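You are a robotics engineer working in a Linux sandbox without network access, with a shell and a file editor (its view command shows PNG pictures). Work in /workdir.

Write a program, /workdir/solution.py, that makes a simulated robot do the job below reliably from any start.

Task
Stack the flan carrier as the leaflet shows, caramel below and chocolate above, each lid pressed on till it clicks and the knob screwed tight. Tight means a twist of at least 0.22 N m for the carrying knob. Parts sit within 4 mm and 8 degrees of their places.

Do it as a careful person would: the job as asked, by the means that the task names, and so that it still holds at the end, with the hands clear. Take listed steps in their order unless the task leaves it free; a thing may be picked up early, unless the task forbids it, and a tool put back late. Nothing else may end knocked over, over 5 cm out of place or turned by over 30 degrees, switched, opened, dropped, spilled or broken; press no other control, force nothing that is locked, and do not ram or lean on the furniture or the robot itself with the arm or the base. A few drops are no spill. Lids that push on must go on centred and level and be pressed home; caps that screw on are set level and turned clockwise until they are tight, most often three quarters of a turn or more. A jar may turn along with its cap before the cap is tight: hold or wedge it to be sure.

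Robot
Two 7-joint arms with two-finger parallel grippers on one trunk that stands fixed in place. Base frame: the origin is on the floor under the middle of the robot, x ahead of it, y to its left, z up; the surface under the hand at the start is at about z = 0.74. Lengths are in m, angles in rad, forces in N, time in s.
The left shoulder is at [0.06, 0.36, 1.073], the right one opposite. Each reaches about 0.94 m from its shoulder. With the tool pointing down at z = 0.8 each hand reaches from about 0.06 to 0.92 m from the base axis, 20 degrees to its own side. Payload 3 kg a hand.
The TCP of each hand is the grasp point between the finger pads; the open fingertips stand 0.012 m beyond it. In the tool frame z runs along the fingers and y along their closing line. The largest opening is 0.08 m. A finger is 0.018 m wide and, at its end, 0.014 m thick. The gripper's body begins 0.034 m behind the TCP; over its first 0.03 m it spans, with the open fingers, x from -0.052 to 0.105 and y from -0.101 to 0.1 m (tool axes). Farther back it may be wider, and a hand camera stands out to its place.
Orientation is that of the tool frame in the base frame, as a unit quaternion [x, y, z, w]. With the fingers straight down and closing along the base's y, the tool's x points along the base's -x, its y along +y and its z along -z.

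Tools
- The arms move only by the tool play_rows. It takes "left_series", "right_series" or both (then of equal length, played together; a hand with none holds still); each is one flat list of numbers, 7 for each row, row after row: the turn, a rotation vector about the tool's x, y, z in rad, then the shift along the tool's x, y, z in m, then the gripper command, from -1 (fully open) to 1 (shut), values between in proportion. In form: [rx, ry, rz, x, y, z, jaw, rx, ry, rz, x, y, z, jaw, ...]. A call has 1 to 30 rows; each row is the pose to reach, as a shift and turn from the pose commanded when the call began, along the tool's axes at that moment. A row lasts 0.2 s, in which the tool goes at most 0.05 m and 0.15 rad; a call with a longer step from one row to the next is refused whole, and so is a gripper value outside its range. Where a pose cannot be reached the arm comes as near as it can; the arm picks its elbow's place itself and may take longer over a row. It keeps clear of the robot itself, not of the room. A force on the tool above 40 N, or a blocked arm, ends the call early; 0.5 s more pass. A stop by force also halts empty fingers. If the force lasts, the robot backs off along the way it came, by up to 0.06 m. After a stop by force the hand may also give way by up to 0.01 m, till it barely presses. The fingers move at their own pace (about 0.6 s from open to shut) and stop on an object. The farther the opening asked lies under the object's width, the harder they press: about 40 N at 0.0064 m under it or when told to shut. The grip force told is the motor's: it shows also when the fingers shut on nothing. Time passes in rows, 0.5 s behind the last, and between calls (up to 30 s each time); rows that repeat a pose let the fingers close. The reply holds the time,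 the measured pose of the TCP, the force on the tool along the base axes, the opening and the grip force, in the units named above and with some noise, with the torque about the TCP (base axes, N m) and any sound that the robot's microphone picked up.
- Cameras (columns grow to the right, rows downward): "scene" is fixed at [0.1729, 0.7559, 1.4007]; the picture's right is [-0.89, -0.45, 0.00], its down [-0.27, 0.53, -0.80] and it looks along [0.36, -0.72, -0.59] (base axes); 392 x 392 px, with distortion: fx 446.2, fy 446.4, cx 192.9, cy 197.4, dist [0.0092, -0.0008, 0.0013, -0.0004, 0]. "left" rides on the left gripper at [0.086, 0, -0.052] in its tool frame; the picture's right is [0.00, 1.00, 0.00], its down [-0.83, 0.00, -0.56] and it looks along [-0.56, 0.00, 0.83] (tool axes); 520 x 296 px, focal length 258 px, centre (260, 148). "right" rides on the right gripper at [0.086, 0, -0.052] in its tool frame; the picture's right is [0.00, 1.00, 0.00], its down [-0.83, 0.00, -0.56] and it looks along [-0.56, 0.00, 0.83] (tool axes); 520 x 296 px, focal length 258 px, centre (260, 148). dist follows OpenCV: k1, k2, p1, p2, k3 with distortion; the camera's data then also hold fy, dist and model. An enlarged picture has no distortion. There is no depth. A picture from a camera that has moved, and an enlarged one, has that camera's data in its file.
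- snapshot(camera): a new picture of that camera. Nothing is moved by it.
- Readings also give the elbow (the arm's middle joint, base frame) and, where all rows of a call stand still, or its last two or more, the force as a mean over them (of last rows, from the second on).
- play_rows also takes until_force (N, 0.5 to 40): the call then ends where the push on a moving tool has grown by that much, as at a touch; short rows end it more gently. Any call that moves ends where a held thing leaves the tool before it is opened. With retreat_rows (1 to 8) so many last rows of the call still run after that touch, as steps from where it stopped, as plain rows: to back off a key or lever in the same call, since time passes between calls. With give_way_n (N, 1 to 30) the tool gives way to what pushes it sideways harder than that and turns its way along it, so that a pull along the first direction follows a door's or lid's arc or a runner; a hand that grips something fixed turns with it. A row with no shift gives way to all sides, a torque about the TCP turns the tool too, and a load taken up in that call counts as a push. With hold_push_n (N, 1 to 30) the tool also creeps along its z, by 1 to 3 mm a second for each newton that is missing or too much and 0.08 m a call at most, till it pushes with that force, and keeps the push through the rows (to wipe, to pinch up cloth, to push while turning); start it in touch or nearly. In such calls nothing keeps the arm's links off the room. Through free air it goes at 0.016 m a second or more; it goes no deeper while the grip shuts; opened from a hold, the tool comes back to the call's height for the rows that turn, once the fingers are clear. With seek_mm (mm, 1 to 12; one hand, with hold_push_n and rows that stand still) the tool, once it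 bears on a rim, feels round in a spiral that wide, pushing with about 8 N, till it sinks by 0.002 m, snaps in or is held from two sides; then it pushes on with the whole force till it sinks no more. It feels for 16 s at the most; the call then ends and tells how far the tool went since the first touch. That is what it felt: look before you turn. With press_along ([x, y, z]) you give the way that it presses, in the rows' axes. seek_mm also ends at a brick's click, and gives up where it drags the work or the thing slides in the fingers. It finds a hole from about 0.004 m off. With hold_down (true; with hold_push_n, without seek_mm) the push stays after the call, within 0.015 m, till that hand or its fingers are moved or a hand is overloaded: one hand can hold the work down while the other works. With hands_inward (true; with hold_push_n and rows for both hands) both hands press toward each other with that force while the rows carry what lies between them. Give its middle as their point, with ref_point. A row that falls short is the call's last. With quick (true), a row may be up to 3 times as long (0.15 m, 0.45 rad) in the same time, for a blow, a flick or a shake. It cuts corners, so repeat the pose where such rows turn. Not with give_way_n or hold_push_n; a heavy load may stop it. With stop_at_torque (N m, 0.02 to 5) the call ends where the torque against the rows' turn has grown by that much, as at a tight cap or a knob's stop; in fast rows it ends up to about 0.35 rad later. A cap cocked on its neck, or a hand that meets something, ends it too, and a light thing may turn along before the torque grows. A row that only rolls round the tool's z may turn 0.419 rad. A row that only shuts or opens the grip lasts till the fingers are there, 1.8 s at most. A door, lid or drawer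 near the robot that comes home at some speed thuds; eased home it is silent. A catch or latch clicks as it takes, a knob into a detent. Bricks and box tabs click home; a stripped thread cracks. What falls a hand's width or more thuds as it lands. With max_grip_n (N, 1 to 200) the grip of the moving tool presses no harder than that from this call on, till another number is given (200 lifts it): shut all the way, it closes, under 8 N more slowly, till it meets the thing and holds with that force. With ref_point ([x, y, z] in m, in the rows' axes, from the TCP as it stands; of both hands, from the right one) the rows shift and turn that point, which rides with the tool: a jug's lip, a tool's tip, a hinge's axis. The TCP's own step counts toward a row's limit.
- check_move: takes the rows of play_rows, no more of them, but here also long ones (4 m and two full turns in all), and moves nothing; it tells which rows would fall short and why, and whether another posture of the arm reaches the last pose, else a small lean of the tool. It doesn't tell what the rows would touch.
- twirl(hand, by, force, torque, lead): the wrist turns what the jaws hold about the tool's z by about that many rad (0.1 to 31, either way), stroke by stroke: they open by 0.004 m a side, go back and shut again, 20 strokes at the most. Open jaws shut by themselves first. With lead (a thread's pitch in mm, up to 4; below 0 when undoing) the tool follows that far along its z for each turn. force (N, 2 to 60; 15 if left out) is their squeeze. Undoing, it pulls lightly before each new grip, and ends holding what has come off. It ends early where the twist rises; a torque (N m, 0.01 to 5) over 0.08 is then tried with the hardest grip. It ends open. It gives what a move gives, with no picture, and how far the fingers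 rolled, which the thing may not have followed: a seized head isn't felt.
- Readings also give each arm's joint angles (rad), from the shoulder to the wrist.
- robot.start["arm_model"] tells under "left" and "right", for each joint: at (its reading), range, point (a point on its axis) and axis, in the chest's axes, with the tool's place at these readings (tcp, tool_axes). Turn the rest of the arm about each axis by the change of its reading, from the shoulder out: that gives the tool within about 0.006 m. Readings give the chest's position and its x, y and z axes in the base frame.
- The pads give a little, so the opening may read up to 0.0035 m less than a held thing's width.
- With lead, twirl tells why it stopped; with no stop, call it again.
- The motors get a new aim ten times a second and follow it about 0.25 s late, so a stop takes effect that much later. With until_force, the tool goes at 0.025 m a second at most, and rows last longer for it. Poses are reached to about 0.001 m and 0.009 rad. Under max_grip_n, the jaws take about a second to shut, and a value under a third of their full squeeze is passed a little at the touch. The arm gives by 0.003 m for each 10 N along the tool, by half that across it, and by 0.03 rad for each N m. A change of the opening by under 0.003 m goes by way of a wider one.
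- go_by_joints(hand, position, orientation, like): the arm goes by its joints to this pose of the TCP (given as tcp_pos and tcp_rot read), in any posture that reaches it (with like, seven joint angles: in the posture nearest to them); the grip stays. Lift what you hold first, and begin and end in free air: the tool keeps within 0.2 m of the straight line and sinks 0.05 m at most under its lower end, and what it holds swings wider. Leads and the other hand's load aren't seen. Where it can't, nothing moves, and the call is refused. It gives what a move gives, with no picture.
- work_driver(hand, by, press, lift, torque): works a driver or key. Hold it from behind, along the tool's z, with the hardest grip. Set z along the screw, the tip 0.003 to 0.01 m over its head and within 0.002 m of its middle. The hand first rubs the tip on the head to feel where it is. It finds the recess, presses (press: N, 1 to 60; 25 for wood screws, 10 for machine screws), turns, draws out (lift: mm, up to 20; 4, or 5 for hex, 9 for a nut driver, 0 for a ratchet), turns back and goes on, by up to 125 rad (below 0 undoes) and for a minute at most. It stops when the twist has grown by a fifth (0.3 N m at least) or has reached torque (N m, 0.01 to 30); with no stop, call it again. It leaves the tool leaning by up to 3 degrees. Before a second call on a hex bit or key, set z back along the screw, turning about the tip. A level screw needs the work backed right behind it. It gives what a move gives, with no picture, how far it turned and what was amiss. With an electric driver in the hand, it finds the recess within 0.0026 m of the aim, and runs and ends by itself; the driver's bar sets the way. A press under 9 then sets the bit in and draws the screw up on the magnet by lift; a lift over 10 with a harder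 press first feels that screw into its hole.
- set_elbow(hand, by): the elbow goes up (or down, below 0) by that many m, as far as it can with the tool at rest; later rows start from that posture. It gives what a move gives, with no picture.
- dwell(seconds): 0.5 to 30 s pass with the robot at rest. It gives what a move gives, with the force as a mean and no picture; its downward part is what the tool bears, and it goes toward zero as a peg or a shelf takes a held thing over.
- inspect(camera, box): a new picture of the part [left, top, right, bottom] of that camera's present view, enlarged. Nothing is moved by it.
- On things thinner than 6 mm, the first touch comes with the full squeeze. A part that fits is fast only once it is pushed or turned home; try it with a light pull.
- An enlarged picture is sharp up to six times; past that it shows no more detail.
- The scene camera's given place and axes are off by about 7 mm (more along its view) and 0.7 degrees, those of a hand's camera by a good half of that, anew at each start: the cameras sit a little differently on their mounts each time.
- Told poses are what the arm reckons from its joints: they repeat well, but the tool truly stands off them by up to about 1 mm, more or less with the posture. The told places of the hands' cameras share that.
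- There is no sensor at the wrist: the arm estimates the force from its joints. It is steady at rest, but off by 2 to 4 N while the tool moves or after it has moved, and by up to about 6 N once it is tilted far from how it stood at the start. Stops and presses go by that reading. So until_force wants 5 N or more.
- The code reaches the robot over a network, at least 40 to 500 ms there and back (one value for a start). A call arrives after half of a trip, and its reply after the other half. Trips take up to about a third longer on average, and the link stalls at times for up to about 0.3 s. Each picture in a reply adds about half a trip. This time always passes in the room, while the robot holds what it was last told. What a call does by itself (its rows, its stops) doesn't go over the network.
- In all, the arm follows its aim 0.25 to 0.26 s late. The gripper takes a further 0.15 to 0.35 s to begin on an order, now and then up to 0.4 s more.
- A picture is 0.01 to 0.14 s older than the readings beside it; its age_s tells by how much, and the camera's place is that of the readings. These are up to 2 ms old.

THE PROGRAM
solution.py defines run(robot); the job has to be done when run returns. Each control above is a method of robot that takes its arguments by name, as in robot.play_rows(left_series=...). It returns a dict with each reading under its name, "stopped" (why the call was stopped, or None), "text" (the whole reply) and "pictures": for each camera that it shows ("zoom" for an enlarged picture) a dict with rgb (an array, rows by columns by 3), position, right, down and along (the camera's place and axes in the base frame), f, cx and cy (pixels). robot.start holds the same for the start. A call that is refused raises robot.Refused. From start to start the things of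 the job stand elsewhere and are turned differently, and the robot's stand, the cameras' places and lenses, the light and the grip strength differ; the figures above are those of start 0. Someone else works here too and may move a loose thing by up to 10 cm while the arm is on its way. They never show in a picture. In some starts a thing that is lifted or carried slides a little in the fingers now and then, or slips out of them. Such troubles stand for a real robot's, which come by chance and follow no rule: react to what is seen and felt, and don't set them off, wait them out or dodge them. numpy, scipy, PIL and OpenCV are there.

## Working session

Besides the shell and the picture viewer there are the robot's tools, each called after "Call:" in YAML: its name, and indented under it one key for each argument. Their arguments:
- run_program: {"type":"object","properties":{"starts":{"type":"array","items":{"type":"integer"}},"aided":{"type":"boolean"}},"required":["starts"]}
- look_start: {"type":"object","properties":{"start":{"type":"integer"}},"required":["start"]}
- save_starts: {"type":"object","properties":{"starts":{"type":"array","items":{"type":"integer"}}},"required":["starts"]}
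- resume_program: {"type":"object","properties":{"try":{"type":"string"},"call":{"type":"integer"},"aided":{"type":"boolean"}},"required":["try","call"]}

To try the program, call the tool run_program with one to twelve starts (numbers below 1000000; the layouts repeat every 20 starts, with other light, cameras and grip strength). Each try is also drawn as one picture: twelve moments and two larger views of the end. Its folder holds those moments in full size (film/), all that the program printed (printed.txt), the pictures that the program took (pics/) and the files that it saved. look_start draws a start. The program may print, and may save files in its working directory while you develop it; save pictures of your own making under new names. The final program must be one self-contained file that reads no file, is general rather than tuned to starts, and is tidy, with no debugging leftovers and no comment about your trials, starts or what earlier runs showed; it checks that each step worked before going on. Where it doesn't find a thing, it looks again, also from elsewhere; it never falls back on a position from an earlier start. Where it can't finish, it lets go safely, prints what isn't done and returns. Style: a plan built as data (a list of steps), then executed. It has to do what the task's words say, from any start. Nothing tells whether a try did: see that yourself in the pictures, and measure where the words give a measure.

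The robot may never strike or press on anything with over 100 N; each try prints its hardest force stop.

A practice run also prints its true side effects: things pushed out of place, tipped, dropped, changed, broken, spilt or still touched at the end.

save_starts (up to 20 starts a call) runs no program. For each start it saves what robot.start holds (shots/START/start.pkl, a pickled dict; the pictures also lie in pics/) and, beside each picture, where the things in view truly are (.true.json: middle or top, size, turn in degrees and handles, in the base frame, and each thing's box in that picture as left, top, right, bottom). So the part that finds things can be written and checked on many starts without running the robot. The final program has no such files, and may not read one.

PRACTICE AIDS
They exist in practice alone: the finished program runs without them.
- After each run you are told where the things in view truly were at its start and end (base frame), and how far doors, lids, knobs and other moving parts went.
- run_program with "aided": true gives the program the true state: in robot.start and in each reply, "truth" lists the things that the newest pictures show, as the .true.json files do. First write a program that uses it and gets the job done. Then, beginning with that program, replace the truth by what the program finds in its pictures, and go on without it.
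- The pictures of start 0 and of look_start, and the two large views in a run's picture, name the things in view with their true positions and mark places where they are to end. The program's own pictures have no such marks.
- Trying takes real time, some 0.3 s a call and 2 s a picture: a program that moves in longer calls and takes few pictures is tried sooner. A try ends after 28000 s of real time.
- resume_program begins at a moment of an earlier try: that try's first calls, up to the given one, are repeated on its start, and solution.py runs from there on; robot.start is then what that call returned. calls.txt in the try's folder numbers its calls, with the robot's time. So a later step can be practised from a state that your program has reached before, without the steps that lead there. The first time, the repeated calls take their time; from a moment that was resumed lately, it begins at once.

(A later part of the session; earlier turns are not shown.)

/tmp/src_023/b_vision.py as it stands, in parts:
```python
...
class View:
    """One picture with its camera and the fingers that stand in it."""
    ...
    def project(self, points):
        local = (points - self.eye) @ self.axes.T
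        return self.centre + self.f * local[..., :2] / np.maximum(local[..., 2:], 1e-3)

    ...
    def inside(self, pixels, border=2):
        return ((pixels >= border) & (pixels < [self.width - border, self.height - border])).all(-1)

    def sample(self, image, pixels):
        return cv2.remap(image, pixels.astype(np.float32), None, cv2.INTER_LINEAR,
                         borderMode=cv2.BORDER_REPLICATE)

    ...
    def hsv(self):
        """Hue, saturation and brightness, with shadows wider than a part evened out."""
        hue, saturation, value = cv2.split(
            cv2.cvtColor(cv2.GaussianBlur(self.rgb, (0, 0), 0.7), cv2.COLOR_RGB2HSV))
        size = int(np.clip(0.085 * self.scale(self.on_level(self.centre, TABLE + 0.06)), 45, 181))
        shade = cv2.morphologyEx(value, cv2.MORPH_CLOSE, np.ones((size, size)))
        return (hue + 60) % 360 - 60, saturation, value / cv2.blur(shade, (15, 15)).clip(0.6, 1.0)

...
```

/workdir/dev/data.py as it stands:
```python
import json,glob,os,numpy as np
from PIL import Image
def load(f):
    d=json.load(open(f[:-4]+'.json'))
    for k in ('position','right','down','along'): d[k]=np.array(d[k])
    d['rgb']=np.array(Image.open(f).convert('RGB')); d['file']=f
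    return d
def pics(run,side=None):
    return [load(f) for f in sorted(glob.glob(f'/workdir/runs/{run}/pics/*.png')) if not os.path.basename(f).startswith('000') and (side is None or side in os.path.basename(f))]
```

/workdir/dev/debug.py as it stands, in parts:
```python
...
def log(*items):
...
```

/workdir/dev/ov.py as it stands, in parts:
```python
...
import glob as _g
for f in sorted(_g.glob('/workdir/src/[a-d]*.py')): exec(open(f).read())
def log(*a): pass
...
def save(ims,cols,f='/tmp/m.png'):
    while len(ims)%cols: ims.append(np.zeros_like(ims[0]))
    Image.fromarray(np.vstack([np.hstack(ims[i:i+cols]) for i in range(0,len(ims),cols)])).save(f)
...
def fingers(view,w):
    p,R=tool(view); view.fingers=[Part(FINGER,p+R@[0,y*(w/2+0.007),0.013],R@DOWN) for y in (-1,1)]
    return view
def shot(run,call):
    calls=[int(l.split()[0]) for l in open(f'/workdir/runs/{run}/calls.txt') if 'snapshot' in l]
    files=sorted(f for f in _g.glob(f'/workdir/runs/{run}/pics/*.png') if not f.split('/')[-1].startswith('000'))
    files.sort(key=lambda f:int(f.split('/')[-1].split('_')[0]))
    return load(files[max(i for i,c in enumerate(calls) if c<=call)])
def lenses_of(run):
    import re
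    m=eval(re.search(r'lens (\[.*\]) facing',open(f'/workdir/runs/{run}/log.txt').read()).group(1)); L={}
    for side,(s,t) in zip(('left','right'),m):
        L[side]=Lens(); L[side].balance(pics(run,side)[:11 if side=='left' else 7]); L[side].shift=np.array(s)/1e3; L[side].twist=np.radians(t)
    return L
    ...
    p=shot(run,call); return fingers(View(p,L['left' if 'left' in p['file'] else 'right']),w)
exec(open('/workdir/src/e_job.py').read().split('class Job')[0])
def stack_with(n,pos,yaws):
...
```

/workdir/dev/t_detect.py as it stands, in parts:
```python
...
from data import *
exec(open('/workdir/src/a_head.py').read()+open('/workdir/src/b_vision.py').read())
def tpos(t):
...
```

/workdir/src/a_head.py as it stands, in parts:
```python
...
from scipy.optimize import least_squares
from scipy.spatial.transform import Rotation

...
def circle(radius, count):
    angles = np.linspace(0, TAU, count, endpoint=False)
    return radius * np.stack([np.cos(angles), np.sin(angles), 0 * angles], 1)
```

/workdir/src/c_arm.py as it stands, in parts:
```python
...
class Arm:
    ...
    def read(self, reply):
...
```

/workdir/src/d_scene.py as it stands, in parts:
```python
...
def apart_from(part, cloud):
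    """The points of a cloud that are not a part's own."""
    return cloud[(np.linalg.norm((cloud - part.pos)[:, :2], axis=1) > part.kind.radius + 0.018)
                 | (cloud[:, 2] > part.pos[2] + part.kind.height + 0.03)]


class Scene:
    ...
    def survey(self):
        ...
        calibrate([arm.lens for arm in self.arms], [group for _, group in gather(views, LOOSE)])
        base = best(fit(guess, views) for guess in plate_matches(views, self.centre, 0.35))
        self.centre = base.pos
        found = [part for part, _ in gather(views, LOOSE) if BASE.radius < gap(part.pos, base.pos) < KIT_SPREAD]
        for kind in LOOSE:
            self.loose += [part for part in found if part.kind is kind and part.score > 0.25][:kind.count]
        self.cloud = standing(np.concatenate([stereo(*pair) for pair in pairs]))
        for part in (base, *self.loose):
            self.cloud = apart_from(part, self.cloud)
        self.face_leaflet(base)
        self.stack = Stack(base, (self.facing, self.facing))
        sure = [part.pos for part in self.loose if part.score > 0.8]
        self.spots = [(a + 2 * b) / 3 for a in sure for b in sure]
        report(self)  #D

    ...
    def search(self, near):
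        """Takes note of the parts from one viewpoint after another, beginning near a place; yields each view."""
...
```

```bash
cd /workdir && grep -v "seen " runs/024_start26/log.txt | head -3 | cut -c1-900; grep -v "seen " runs/024_start26/log.txt | awk '/== thread long/{f=1} f' | head -30 | cut -c1-200; echo; grep -v "seen " runs/024_start38/log.txt | awk '/== thread rack/{f=1} f' | head -24 | cut -c1-200; python - <<'E'
import pickle,numpy as np
s=pickle.load(open('/workdir/shots/0/start.pkl','rb'))
m=s['arm_model']['left']
print(m if not isinstance(m,dict) else {k:v for k,v in m.items()})
E
```

```text
[42 64 190] lens [([-0.8, -0.8, 7.7], [0.03, 0.29, 0.08]), ([2.3, -1.1, -2.3], [0.34, -0.17, -0.11])] facing 179.7 cloud 5910
[42 64 190] base base@0.5393,0.0794 s0.74 T(-0.7,-0.6,0.0)
[42 64 190] loose short spacer@0.586,-0.117:7.4 long spacer@0.741,-0.163:5.9 rack@0.710,0.392:2.6 rack@0.436,0.355:2.5 caramel cup@0.666,-0.165:8.9 caramel cup@0.669,0.051:8.2 caramel cup@0.526,0.225:5.5 chocolate cup@0.637,0.257:6.3 chocolate cup@0.451,-0.059:6.1 chocolate cup@0.390,0.173:5.4 yellow lid@0.510,-0.153:7.5 yellow lid@0.498,-0.236:5.7 yellow lid@0.407,-0.227:5.0 red lid@0.658,-0.070:12.6 red lid@0.554,-0.046:8.7 red lid@0.797,-0.253:7.9 washer@0.365,0.083:7.2 knob@0.332,-0.144:3.3
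[217 398 712] == thread long spacer None
[220 405 720]    new long spacer@0.5477,-0.4460 s0.44
[224 411 728]    new red lid@0.5626,-0.3916 s0.44
[228 418 736]    new red lid@0.9077,-0.1320 s0.78
[230 421 740]    new washer@0.8784,0.0323 s0.54
[239 439 760]    new chocolate cup@0.7817,-0.2093 s0.50
[239 439 760]    new washer@0.8797,-0.2014 s0.49
[241 443 764]    new short spacer@0.3643,0.5252 s0.48
[262 476 803]    new red lid@0.9376,-0.0100 s0.42
[266 483 810]    new yellow lid@1.1045,-0.0086 s0.45
[277 504 833]    new short spacer@0.5214,0.5348 s0.45
[288 525 858]    new washer@0.9774,-0.1352 s0.41
[290 528 863]    new red lid@0.5234,-0.4067 s0.46
[292 531 867]    new short spacer@0.9180,-0.0885 s0.46
[296 542 878] elbow left [0.016, -0.408, 0.661, 2.608, 0.147, 1.045, -0.696]
[297 543 879]    ! left [0.3589, 0.14, 0.9909] ['left hand out of reach, approached as far as the arm can: row 1']
[311 565 906] TROUBLE no long spacer was found that a hand can get at
[311 565 906] == thread long spacer None
[314 572 914]    new red lid@0.5875,-0.4029 s0.41
[326 591 938]    new short spacer@0.9281,-0.0315 s0.60
[333 606 956]    new washer@0.9302,-0.2965 s0.45
[339 616 968]    new knob@1.0615,-0.0711 s0.43
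[364 660 1020] elbow left [-0.286, -0.644, 0.852, 2.716, 0.815, 1.031, 1.192]
[365 662 1021]    ! left [0.3612, 0.1407, 0.9887] ['left hand out of reach, approached as far as the arm can: row 1']
[377 680 1046]    new short spacer@0.5024,0.5230 s0.51
[388 700 1071]    new washer@0.9200,-0.2072 s0.41
[405 731 1110] TROUBLE no long spacer was found that a hand can get at
[405 731 1110] == thread long spacer None
[420 757 1147]    new washer@0.8769,-0.0836 s0.41
[461 832 1253]    new short spacer@0.8782,0.1039 s0.46

[61 125 303] == thread rack None
[61 125 303] grip left rack@0.5837,0.3813 s2.78 y-32.1 T(1.3,0.3,0.0)y-2.0 yaw 47 tilt 0 room 0.027
[63 129 310] hover rack@0.5835,0.3815 s0.94 y-32.1 T(1.0,0.5,0.0)y-2.0 d(-0.2,0.2,0.0) dy-0.0
[65 135 319] level rack@0.5803,0.3743 s0.05 y-32.0 d(-3.2,-7.2,0.0) dy0.2
[66 137 321] grip left rack@0.5835,0.3815 s0.94 y-32.1 yaw -43 tilt 0 room 0.019
[68 141 327] hover rack@0.5885,0.3848 s0.04 y-27.5 d(5.1,3.3,0.0) dy4.6
[68 141 328] grip right rack@0.4112,0.3770 s3.01 y-19.7 T(1.3,0.1,0.0)y10.0 yaw 25 tilt -12 room 0.025
[72 152 342] hover rack@0.4115,0.3760 s0.94 y-19.7 T(1.6,-0.8,0.0)y10.0 d(0.3,-1.0,0.0) dy0.1
[72 152 342]    new rack@0.4115,0.3760 s0.89 y-19.7 T(1.6,-0.8,0.0)y10.0
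[74 158 350] level rack@0.4111,0.3759 s0.60 y-19.6 T(1.1,-0.9,0.0)y10.0 d(-0.5,-0.1,0.0) dy0.1
[79 163 357] held rack@0.4123,0.3750 s0.74 y-20.3 T(1.4,-0.8,0.0)y10.0 d(1.2,-0.9,0.0) dy-0.6 [3.6, -0.0, 22.0] 0.021
[81 165 362]    new washer@0.5190,0.6486 s0.42
[85 176 377] down rack@0.4119,0.3772 s100.00 y-20.2
[85 176 377] grip right rack@0.4119,0.3772 s100.00 y-20.2 yaw 224 tilt 12 room 0.024
[86 180 380]    ! right [0.4106, 0.3755, 0.8797] ['right hand out of reach, approached as far as the arm can: row 14 (row 14: the arm is stretched; short by 0.001 m and 0.122 rad)']
[88 182 384] hover rack@0.4131,0.3763 s0.94 y-20.8 T(2.0,-1.6,0.0)y9.0 d(1.2,-1.0,0.0) dy-0.6
[88 182 385]    new rack@0.4131,0.3763 s0.86 y-20.8 T(1.9,-1.6,0.0)y9.0
[91 190 391] level rack@0.4130,0.3766 s0.86 y-20.8 T(1.8,-1.2,0.0)y9.0 d(-0.1,0.3,0.0) dy-0.0
[96 195 398] held rack@0.4143,0.3752 s0.89 y-20.7 T(2.2,-0.6,0.0)y9.0 d(1.4,-1.4,0.0) dy0.1 [-6.0, -0.3, 21.9] 0.0213
[102 208 419] down rack@0.4109,0.3772 s100.00 y-20.6
[102 208 419] grip right rack@0.4109,0.3772 s100.00 y-20.6 yaw 25 tilt -12 room 0.025
[103 211 421]    ! right [0.4107, 0.3766, 0.8793] ['right hand out of reach, approached as far as the arm can: row 9 (row 9: the arm is stretched; short by 0.001 m and 0.122 rad)']
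[105 213 424] hover rack@0.4128,0.3766 s0.92 y-20.3 T(1.9,-1.2,0.0)y10.0 d(1.9,-0.6,0.0) dy0.3
[105 213 425]    new rack@0.4128,0.3766 s0.85 y-20.3 T(1.9,-1.2,0.0)y10.0
{'at': [0.17226, 0.21607, 0.08133, 1.82876, -0.01972, 1.09764, 0.26058], 'range': [[-2.86234, 2.86234], [-1.72788, 1.72788], [-2.86234, 2.86234], [0.10472, 3.03687], [-2.86234, 2.86234], [-0.57596, 3.12414], [-3.64774, 2.07694]], 'point': [[0.06, 0.36, 0.0], [0.06, 0.36, 0.0], [0.1267, 0.3484, 0.3087], [0.2047, 0.328, 0.291], [0.5717, 0.2318, 0.1894], [0.5717, 0.2318, 0.1894], [0.6567, 0.2091, 0.0824]], 'axis': [[0.0, 0.0, -1.0], [0.1714, 0.9852, 0.0], [-0.2112, 0.0367, -0.9768], [0.2491, 0.9683, -0.0174], [-0.86, 0.2294, 0.4558], [0.2578, 0.9662, 0.0002], [0.0, -0.0002, 1.0]], 'slides': [False, False, False, False, False, False, False], 'tcp': [0.6567, 0.2091, -0.0176], 'tool_axes': [[-1.0, 0.0002, 0.0], [0.0002, 1.0, 0.0002], [0.0, 0.0002, -1.0]]}
```

```bash
cd /workdir && cat > /tmp/a.py <<'E'
exec(open('/workdir/dev/ov.py').read())
c=np.load('runs/024_start26/cloud.npy')
im=np.full((700,900,3),255,np.uint8)
def P(p): return (int(450-(p[1]-0.0)*800),int(680-(p[0]-0.25)*800))
for p in c[np.argsort(c[:,2])]:
    col=cv2.applyColorMap(np.uint8([[np.clip((p[2]-0.74)/0.3*255,0,255)]]),cv2.COLORMAP_JET)[0,0][::-1]
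    cv2.circle(im,P(p),3,[int(v) for v in col],-1)
cv2.circle(im,P((.742,-.161)),8,(0,0,0),2); cv2.circle(im,P((.54,.08)),60,(0,0,0),2)
p=shot('024_start26',228)
a=np.array(p['rgb'])[::-1,::-1,:3]; b=np.array(shot('024_start26',12)['rgb'])[::-1,::-1,:3]
out=np.zeros((700,1420,3),np.uint8); out[:,:900]=im; out[:296,900:]=a; out[300:596,900:]=b
Image.fromarray(out).save('/tmp/m.png')
n=c[np.linalg.norm(c[:,:2]-[.742,-.161],axis=1)<0.07]; print(len(n)); print(n[np.argsort(n[:,2])][::3].round(3))
E
python /tmp/a.py
```

```text
144
[[ 0.704 -0.132  0.766]
 [ 0.704 -0.116  0.766]
 [ 0.712 -0.116  0.766]
 [ 0.752 -0.132  0.766]
 [ 0.736 -0.116  0.766]
 [ 0.704 -0.132  0.774]
 [ 0.752 -0.124  0.774]
 [ 0.752 -0.132  0.774]
 [ 0.744 -0.132  0.774]
 [ 0.72  -0.196  0.774]
 [ 0.704 -0.196  0.774]
 [ 0.744 -0.212  0.782]
 [ 0.736 -0.22   0.782]
 [ 0.744 -0.116  0.782]
 [ 0.712 -0.132  0.782]
 [ 0.728 -0.228  0.782]
 [ 0.752 -0.124  0.782]
 [ 0.744 -0.132  0.782]
 [ 0.752 -0.116  0.79 ]
 [ 0.76  -0.14   0.79 ]
 [ 0.752 -0.132  0.79 ]
 [ 0.752 -0.132  0.798]
 [ 0.768 -0.116  0.798]
 [ 0.76  -0.116  0.798]
 [ 0.768 -0.116  0.806]
 [ 0.76  -0.132  0.806]
 [ 0.76  -0.14   0.806]
 [ 0.776 -0.132  0.814]
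 [ 0.76  -0.124  0.814]
 [ 0.768 -0.14   0.814]
 [ 0.704 -0.156  0.822]
 [ 0.776 -0.124  0.822]
 [ 0.776 -0.108  0.822]
 [ 0.776 -0.132  0.822]
 [ 0.768 -0.132  0.83 ]
 [ 0.776 -0.108  0.83 ]
 [ 0.784 -0.116  0.83 ]
 [ 0.792 -0.116  0.83 ]
 [ 0.776 -0.132  0.838]
 [ 0.784 -0.116  0.838]
 [ 0.776 -0.124  0.838]
 [ 0.792 -0.14   0.846]
 [ 0.792 -0.116  0.846]
 [ 0.784 -0.124  0.854]
 [ 0.792 -0.132  0.862]
 [ 0.8   -0.132  0.862]
 [ 0.8   -0.132  0.87 ]
 [ 0.8   -0.132  0.878]]
```

View /tmp/m.png

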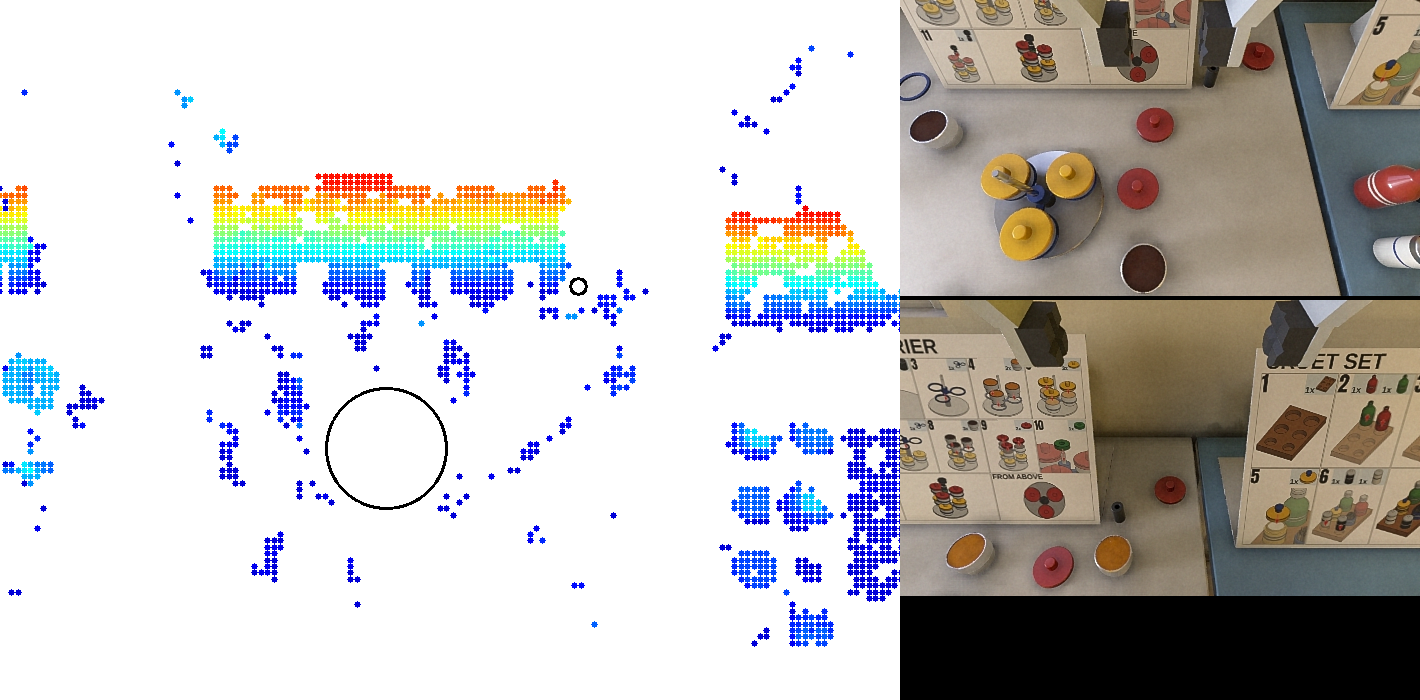

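```bash
cd /workdir && cat > dev/turns.py <<'E'
import re,sys,glob
for f in sorted(glob.glob(f'/workdir/runs/{sys.argv[1]}_*/log.txt')):
    out=[];step=None;last=None;low=[]
    for l in open(f):
        m=re.search(r'== (\w+) (\w+)',l)
        if m:
            if step and last is not None: out.append(f'{step}{last:.0f}')
            step=m.group(1)[:2]+':' ; last=None
        m=re.search(r'\] tier \d rack\S+ s\S+ y(\S+)',l)
        if m: last=float(m.group(1))
        m=re.search(r'\] lower rack\S+ s\S+ y(\S+)',l)
        if m: low.append(m.group(1))
    print(f.split('/')[-2][4:],' '.join(out),'low',low)
E
python dev/turns.py 024; ls exp; head -40 exp/common.py; grep -h "^\[.*\] off" runs/024_start*/log.txt | awk '{printf "%s ",$5}'
```

```text
start14 th:0 se:0 se:1 se:2 pr:1 pr:1 pr:1 al:1 th:1 th:1 se:1 se:42 se:35 pr:34 pr:33 pr:34 th:34 al:18 sc:18 low ['16.7', '15.2', '15.1', '17.1', '16.8', '15.3']
start23 th:0 se:-1 se:3 se:4 pr:6 pr:13 pr:11 al:2 th:1 th:2 se:2 se:-45 se:58 pr:58 pr:58 pr:58 th:58 al:-10 sc:-10 low ['-10.8', '-8.7', '-8.1', '-9.0']
start25 th:-0 se:-0 se:57 se:38 pr:45 pr:44 pr:44 al:1 th:1 th:1 se:-2 se:-2 se:-2 pr:-3 pr:-2 pr:2 th:2 al:1 sc:1 low ['0.3', '1.2', '1.6']
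start26 th:-1 se:1 se:49 se:15 pr:15 pr:16 pr:15 al:0 low []
start29 th:2 se:2 se:4 se:5 pr:12 pr:3 pr:-5 al:3 th:3 th:3 se:4 se:7 se:14 pr:17 pr:17 pr:10 th:10 al:10 sc:10 low ['7.2', '7.8', '7.8']
start30 th:-0 se:-0 se:-1 se:-0 pr:-9 pr:-12 pr:-12 al:-2 th:-2 th:-2 se:-1 se:-0 se:-1 pr:-2 pr:-2 pr:-1 th:3 al:-6 sc:-6 low ['-6.5', '-5.9', '-6.8']
start31 th:2 se:3 se:-56 se:-21 pr:-22 pr:-21 pr:-23 al:2 th:2 th:2 se:2 se:4 se:4 pr:5 pr:4 pr:10 th:11 al:4 sc:4 low ['2.0', '2.2', '1.9', '2.1']
start32 th:-0 se:0 se:1 se:1 pr:2 pr:5 pr:14 al:2 th:2 th:-9 se:-9 se:-9 se:-14 pr:-8 pr:-4 pr:-4 th:-5 al:11 sc:11 low ['11.1', '11.9', '12.1', '11.6']
start33 th:-0 se:-0 se:4 se:4 pr:4 pr:5 pr:3 al:2 th:1 th:1 se:2 se:6 se:5 pr:4 pr:0 pr:-1 th:-1 al:-1 sc:-2 low ['-0.7', '-1.6']
start35 th:-0 se:0 se:10 se:11 pr:11 pr:8 pr:0 al:0 th:0 th:-0 se:-1 se:-4 se:-4 pr:-3 pr:-14 pr:-12 th:-12 al:-12 sc:-12 low ['-10.5', '-11.0']
start36 th:1 se:-2 se:-3 se:-7 pr:1 pr:0 pr:-1 al:-1 th:-1 low []
start38  low []
common.py
e1.py
e2.py
e3.py
e4.py
def watch(robot,side,tag):
    rep=robot.snapshot(camera=side); tr=rep.get('truth',[])
    p=np.array(rep[side+'_tcp_pos']) if side+'_tcp_pos' in rep else None
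    b=[t for t in tr if 'base' in t['name']]
    near=[t for t in tr if b and math.hypot(t['centre'][0]-b[0]['centre'][0],t['centre'][1]-b[0]['centre'][1])<0.07 and 'spacer' not in t['name']]
    print(tag,rep.get('t'),p,rep.get(side+'_gripper_width'),' | '.join(f"{t['name'].split()[0][:4]} y{t['yaw']:.0f} t{t['tilt']}"+(f" z{t['foot_top_z'][0]}" if 'rack' in t['name'] else '') for t in near))
    return rep
-1.2 -32.8 -3.0 11.0 -2.8 -0.7 -10.9 -4.1 -3.5 -2.9 -1.2 51.8 2.2 1.7 -44.0 -0.8 -2.1 0.6 -15.0 -3.2 -2.1 -0.6 5.9 -4.0 -4.2 -2.4 -1.9 -2.8 -1.9 12.1 1.7 -9.3 0.3 24.1 2.2 -0.0 -8.7 -3.1 -1.7 -13.2 -1.0 16.2 2.6 1.1 -2.7 -1.7 0.6 -0.4 1.5 1.3 
```

```bash
cd /workdir && grep -v "seen " runs/024_start30/log.txt | sed -n '/^\[43[0-9] /,/^\[452 /p' | cut -c1-200; echo; grep -B3 "slid in" runs/024_start*/log.txt | grep "load" | cut -c10-200; echo; grep -h "\] insert" runs/024_start*/log.txt | grep -v "(0, 0)" | head; grep -h "\] press" runs/024_start*/log.txt | head -20
```

```text
[432 841 1209] tier 1 rack@0.6383,0.1323,0.8300 s0.87 y-0.7 T(0.3,0.5,1.0)y-91.0 d(-0.0,0.0,0.0) dy1.5 base@0.6403,0.1314 s0.43 T(1.3,0.4,0.0) d(2.0,-0.9,0.0)
[432 841 1209] == thread washer None
[432 841 1209] grip left washer@0.4690,0.0702 s13.23 T(-0.0,0.2,0.0) yaw -20 tilt 0 room 0.014
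[434 845 1214] hover washer@0.4693,0.0703 s0.96 T(0.3,0.3,0.0) d(0.3,0.1,0.0)
[434 845 1214]    new washer@0.4693,0.0703 s0.91 T(0.3,0.3,0.0)
[437 852 1223] level washer@0.4696,0.0704 s0.93 T(0.6,0.4,0.0) d(0.3,0.1,0.0)
[440 855 1227] held washer@0.4697,0.0708 s1.00 T(0.7,0.8,0.0) d(0.1,0.4,0.0) [0.6, 0.8, 13.6] 0.027
[442 858 1233] load washer@0.6404,0.1314,0.9030 s0.85 T(1.4,0.4,-0.0)tilt1 d(0.1,0.1,0.0) was 1.00 0.027
[442 858 1233] tier 1 rack@0.6385,0.1328,0.8300 s0.83 y-0.7 T(0.5,1.0,1.0)y-91.0 d(-1.8,1.3,0.0) dy0.1 base@0.6396,0.1326 s0.50 T(0.6,1.6,0.0) d(-0.7,1.2,0.0)
[445 866 1245] insert (0, 0) [0.2, 0.2, 2.0] [1.6, -0.2, 4.8]
[446 866 1247] tier 1 rack@0.6387,0.1325,0.8300 s0.92 y-0.6 T(0.7,0.7,1.0)y-91.0tilt1 d(-0.9,-0.2,0.0) dy0.1 base@0.6382,0.1319 s0.75 T(-0.8,0.9,0.0) d(-1.4,-0.7,0.0)
[447 867 1254]    ! left [0.6402, 0.1319, 0.8689] ['stopped in row 1 (left hand): the force on the tool passed its limit at 40 N (the readings are from after the stop); the commanded pose is now the m
[449 870 1258] tier 1 rack@0.6405,0.1322,0.8300 s0.86 y2.8 T(1.5,0.4,0.0)y-86.0 d(2.3,0.3,0.0) dy3.4 base@0.6388,0.1322 s0.75 T(-0.2,1.2,0.0) d(0.6,0.3,0.0)
[449 870 1258] == align rack None
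[451 872 1261] tier 1 rack@0.6403,0.1325,0.8300 s0.85 y2.8 T(1.3,0.6,0.0)y-86.0 d(1.5,0.3,0.0) dy-0.0 base@0.6387,0.1326 s0.66 T(-0.3,1.6,0.0) d(-0.1,0.4,0.0)
[451 872 1262] lower rack@0.6387,0.1326,0.7680 s0.72 y-6.5 T(-0.3,1.9,0.0)y-96.0 d(0.0,0.0,0.0) dy-4.8
[451 872 1262] off -9.3
[458 885 1288] tier 1 rack@0.6402,0.1327,0.8300 s0.86 y-6.2 T(1.2,0.9,0.0)y-96.0 d(1.5,0.1,0.0) dy1.8 base@0.6397,0.1315 s0.56 T(0.7,0.5,0.0) d(1.0,-1.2,0.0)
[458 885 1289] lower rack@0.6397,0.1315,0.7680 s0.59 y-5.9 T(0.8,0.9,0.0)y-97.0 d(0.0,0.0,0.0) dy0.6
[458 885 1289] off 0.3
[458 885 1289] == screw knob None
[458 885 1289] grip left knob@0.7716,0.1579 s10.25 yaw -211 tilt 0 room 0.003
[461 894 1298] hover knob@0.7712,0.1582 s0.70 d(-0.4,0.2,0.0)
[461 894 1298]    new knob@0.7712,0.1582 s0.69
[463 899 1304] level knob@0.7713,0.1584 s0.74 d(0.1,0.2,0.0)
[465 901 1307] held knob@0.7710,0.1581 s0.92 d(-0.3,-0.3,0.0) [-0.3, 0.6, 49.3] 0.0363
[468 910 1322] load knob@0.6401,0.1312,0.9025 s0.90 d(0.1,0.0,0.0) was 0.92 0.0363
[468 910 1322] tier 1 rack@0.6404,0.1321,0.8300 s0.86 y-6.0 T(1.5,0.4,0.0)y-96.0 d(0.7,0.7,0.0) dy0.2 base@0.6389,0.1320 s0.85 T(-0.1,1.0,0.0) d(-0.8,0.5,0.0)
[472 918 1340] insert (0, 0) [0.1, -0.5, 7.1] [1.2, -0.7, 0.1]
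[473 985 1512]    ! left [0.6386, 0.1312, 0.9125] ['fingers rolled: 19.722', 'strokes: 7']
[473 985 1512] twirl 19.722 None [0.6386, 0.1312, 0.9125]
[474 1049 1665]    ! left [0.6385, 0.1311, 0.9109] ['fingers rolled: 15.708', 'strokes: 6']
[474 1049 1665] twirl 35.43 None [0.6385, 0.1311, 0.9109]
[475 1076 1714]    ! left [0.6385, 0.1314, 0.911] ['fingers rolled: 2.356', 'strokes: 3', 'stopped: the twist at the wrist rose to the torque asked for']
[475 1076 1714] twirl 37.786 the twist at the wrist rose to the torque asked for [0.6385, 0.1314, 0.911]
[476 1077 1715] == tighten knob None
[494 1108 1763] twists [0.13, 0.28, 0.29, 0.49, 0.4, 0.4, 0.28, 0.49] 0.04 [0.6391, 0.1308, 0.9084] 0.0363
[497 1112 1767] tier 1 rack@0.6403,0.1324,0.8300 s0.90 y-6.5 T(1.3,0.6,0.0)y-96.0 d(1.3,0.8,0.0) dy-0.5 base@0.6402,0.1315 s0.62 T(1.2,0.5,0.0) d(1.2,-0.1,0.0)
[497 1112 1768] lower rack@0.6390,0.1315,0.7680 s0.75 y-6.8 T(0.1,1.0,0.0)y-97.0 d(0.0,0.0,0.0) dy-0.9
[498 1116 1770] end [-5.9, -6.5] real 1770s cpu 57s

start23/log.txt-[56 141 316] load short spacer@0.5914,0.1769,0.9013 s1.00 T(-3.6,-1.1,2.3)tilt1 d(-2.2,-1.1,0.0) was 0.78 0.0179
start29/log.txt-[327 612 962] load chocolate cup@0.6086,0.1392,0.8995 s1.00 T(-6.4,1.2,4.5) d(-5.7,1.6,0.0) was 0.90 0.053
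start30/log.txt-[123 238 444] load caramel cup@0.6587,0.1696,0.8369 s0.75 T(-5.3,-2.4,4.9) d(-4.5,-2.9,0.0) was 1.00 0.0529
start30/log.txt-[175 342 551] load yellow lid@0.6613,0.0921,0.8410 s0.80 T(0.3,2.1,3.0)tilt1 d(-1.9,1.2,0.0) was 0.89 0.0144
start30/log.txt-[290 570 801] load long spacer@0.6352,0.1329,0.9013 s0.81 T(-0.8,-0.1,2.3) d(-2.4,-0.8,0.0) was 1.00 0.0181
start31/log.txt-[115 219 415] load caramel cup@0.5366,0.1300,0.8373 s0.76 T(-4.4,2.0,4.3) d(-4.7,2.6,0.0) was 1.00 0.0527
start31/log.txt-[184 354 587] load yellow lid@0.5419,0.1431,0.8400 s0.85 T(-3.1,-1.9,4.0) d(-3.1,-0.7,0.0) was 0.87 0.0146
start32/log.txt-[352 658 1058] load red lid@0.5428,0.0844,0.9019 s0.78 d(-1.6,2.1,0.0) was 0.45 0.0148
start36/log.txt-[105 194 422] load caramel cup@0.5543,0.0898,0.8371 s0.77 T(-6.7,1.8,3.1) d(-4.7,0.8,0.0) was 0.82 0.0528

[356 668 1048] insert (0.0015, 0) [0.9, 1.2, 19.9] [-1.3, 1.4, 2.5]
[360 676 1061] insert (-0.0015, 0) [-1.1, 0.8, 4.5] [0.8, -0.8, 1.4]
[97 191 370] insert (0.0015, 0) [1.3, 1.0, 48.5] [0.6, -1.4, 1.8]
[104 203 387] insert (-0.0015, 0) [-0.6, -1.6, -0.5] [-0.2, 0.1, -0.1]
[131 248 451] insert (0.0015, 0) [1.0, -0.3, 18.8] [-3.6, -1.9, 0.9]
[134 254 457] insert (-0.0015, 0) [-1.3, -1.0, 4.1] [-1.3, -0.7, 1.1]
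[293 557 800] insert (0.0015, 0) [1.8, 1.0, 45.3] [-1.9, 0.8, -0.2]
[297 566 812] insert (-0.0015, 0) [-1.2, -0.5, -0.3] [0.3, 1.9, -0.8]
[456 849 1269] insert (0.0015, 0) [1.4, 1.5, 16.1] [0.7, 0.2, -0.6]
[461 857 1288] insert (-0.0015, 0) [-0.6, -1.7, 6.9] [0.9, -3.6, -0.4]
[206 380 683] press 10 -1.0 
[207 383 689] press 15 -2.6 heard: snap
[367 678 966] press 10 -1.6 heard: snap
[205 361 629] press 10 0.6 
[206 364 634] press 15 -0.4 
[207 366 639] press 20 -1.0 
[208 369 644] press 25 -3.2 heard: snap
```

```bash
cd /workdir && cat dev/data.py; cat > dev/t_cloud.py <<'E'
exec(open('/workdir/dev/ov.py').read())
def survey_views(run):
    L=lenses_of(run)
    return [fingers(View(p,L[s]),0.08) for s,n in (('right',7),('left',11)) for p in pics(run,s)[:n]]
def bare_share(points,views):
    bare=np.zeros(len(points)); seen=np.zeros(len(points))
    for view in views:
        px=view.project(points)
        slope=np.linalg.norm(np.dstack([cv2.Sobel(cv2.GaussianBlur(view.rgb,(0,0),1),cv2.CV_32F,a,1-a) for a in (0,1)]),axis=2)
        plain=(cv2.dilate(slope,np.ones((7,7)))<0.2)&(view.hsv[1]<0.2)&(view.hsv[2]>0.6)
        ins=view.inside(px,4)&((points-view.eye)@view.axes[2]>0.05)
        seen+=ins; bare+=ins*view.sample(np.float32(plain),px[None])[0]
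    return bare,seen
def draw_cloud(c,mark):
    im=np.full((500,700,3),255,np.uint8)
    def P(p): return (int(380-(p[1]-0.0)*520),int(490-(p[0]-0.2)*520))
    for p in mark: cv2.circle(im,P(p),2,(0,0,0),-1)
    for p in c[np.argsort(c[:,2])]:
        col=cv2.applyColorMap(np.uint8([[np.clip((p[2]-0.74)/0.3*255,0,255)]]),cv2.COLORMAP_JET)[0,0][::-1]
        cv2.circle(im,P(p),2,[int(v) for v in col],-1)
    return im
if __name__=='__main__':
    ims=[]
    for run in sys.argv[1:]:
        V=survey_views(run); c=np.load(f'runs/{run}/cloud.npy')
        b,s=bare_share(c,V); bad=(b>=1.5)&(b>0.25*s)
        print(run,len(c),bad.sum())
        ims.append(draw_cloud(c[~bad],c[bad]))
    save(ims,2)
E
python dev/t_cloud.py 024_start26 024_start30 024_start14 024_start38
```

```text
import json,glob,os,numpy as np
from PIL import Image
def load(f):
    d=json.load(open(f[:-4]+'.json'))
    for k in ('position','right','down','along'): d[k]=np.array(d[k])
    d['rgb']=np.array(Image.open(f).convert('RGB')); d['file']=f
    return d
def pics(run,side=None):
    return [load(f) for f in sorted(glob.glob(f'/workdir/runs/{run}/pics/*.png')) if not os.path.basename(f).startswith('000') and (side is None or side in os.path.basename(f))]
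024_start26 5910 196
024_start30 6629 117
024_start14 6583 97
024_start38 5959 175
```

View /tmp/m.png

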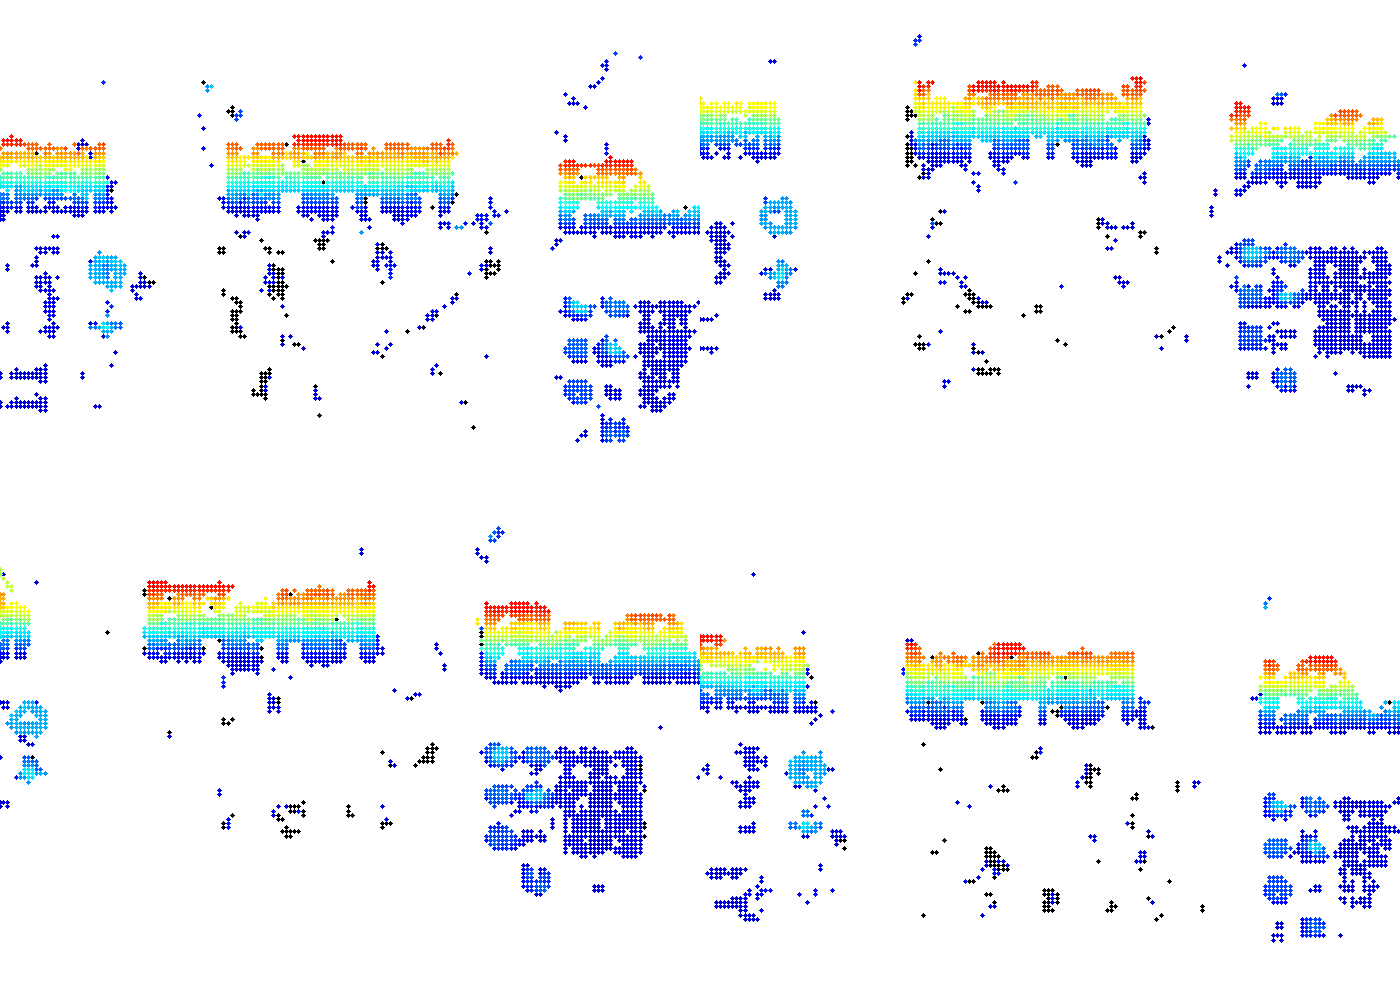

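```bash
cd /workdir && python - <<'E'
import json,glob
f=glob.glob('/workdir/shots/0/**/*.true.json',recursive=True)[0]
d=json.load(open(f)); d=d if isinstance(d,list) else d.get('things',d)
print(d[0]); print(d[3]); print([t['name'] for t in d])
E
python - <<'E'
def sub(f,a,b,n=1):
    s=open(f).read(); assert s.count(a)>=1,(f,a); open(f,'w').write(s.replace(a,b,n))
A,B,C,D,E=['/workdir/src/'+x for x in ('a_head.py','b_vision.py','c_arm.py','d_scene.py','e_job.py')]
open(B,'a').write('''

def without_specks(cloud, least=30):
    """The points of a cloud that belong to clusters of some size."""
    tree = cKDTree(cloud)
    _, labels = connected_components(tree.sparse_distance_matrix(tree, 0.0145))
    return cloud[np.bincount(labels)[labels] >= least]
''')
sub(A,'from scipy.spatial.transform import Rotation','from scipy.sparse.csgraph import connected_components\nfrom scipy.spatial import cKDTree\nfrom scipy.spatial.transform import Rotation')
sub(D,'''            self.cloud = apart_from(part, self.cloud)
''','''            self.cloud = apart_from(part, self.cloud)
        self.cloud = without_specks(self.cloud)
''')
E
cat > /tmp/a.py <<'E'
exec(open('/workdir/dev/t_cloud.py').read().split("if __name__")[0])
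ims=[]
for run in '024_start26 024_start30 024_start14 024_start38'.split():
    c=np.load(f'runs/{run}/cloud.npy'); k=without_specks(c); print(len(c),len(k))
    ims.append(draw_cloud(k,c))
save(ims,2)
E
python /tmp/a.py
```

```text
{'name': 'flan carrier base', 'centre': [0.59, 0.08, 0.808], 'size': [0.152, 0.152, 0.137], 'yaw': -90.0, 'tilt': 0, 'foot_top_z': [0.74, 0.877], 'box': [126, 179, 192, 251]}
{'name': 'caramel flan cup', 'centre': [0.38, 0.074, 0.76], 'size': [0.054, 0.054, 0.04], 'yaw': -141.0, 'tilt': 0, 'foot_top_z': [0.74, 0.78], 'box': [233, 234, 259, 262]}
['flan carrier base', 'short spacer', 'cup rack', 'caramel flan cup', 'caramel flan cup', 'caramel flan cup', 'long spacer', 'cup rack', 'chocolate flan cup', 'chocolate flan cup', 'chocolate flan cup', 'thick washer', 'flan lid', 'flan lid', 'flan lid', 'flan lid']
5910 5463
6629 6285
6583 6313
5959 5635
```

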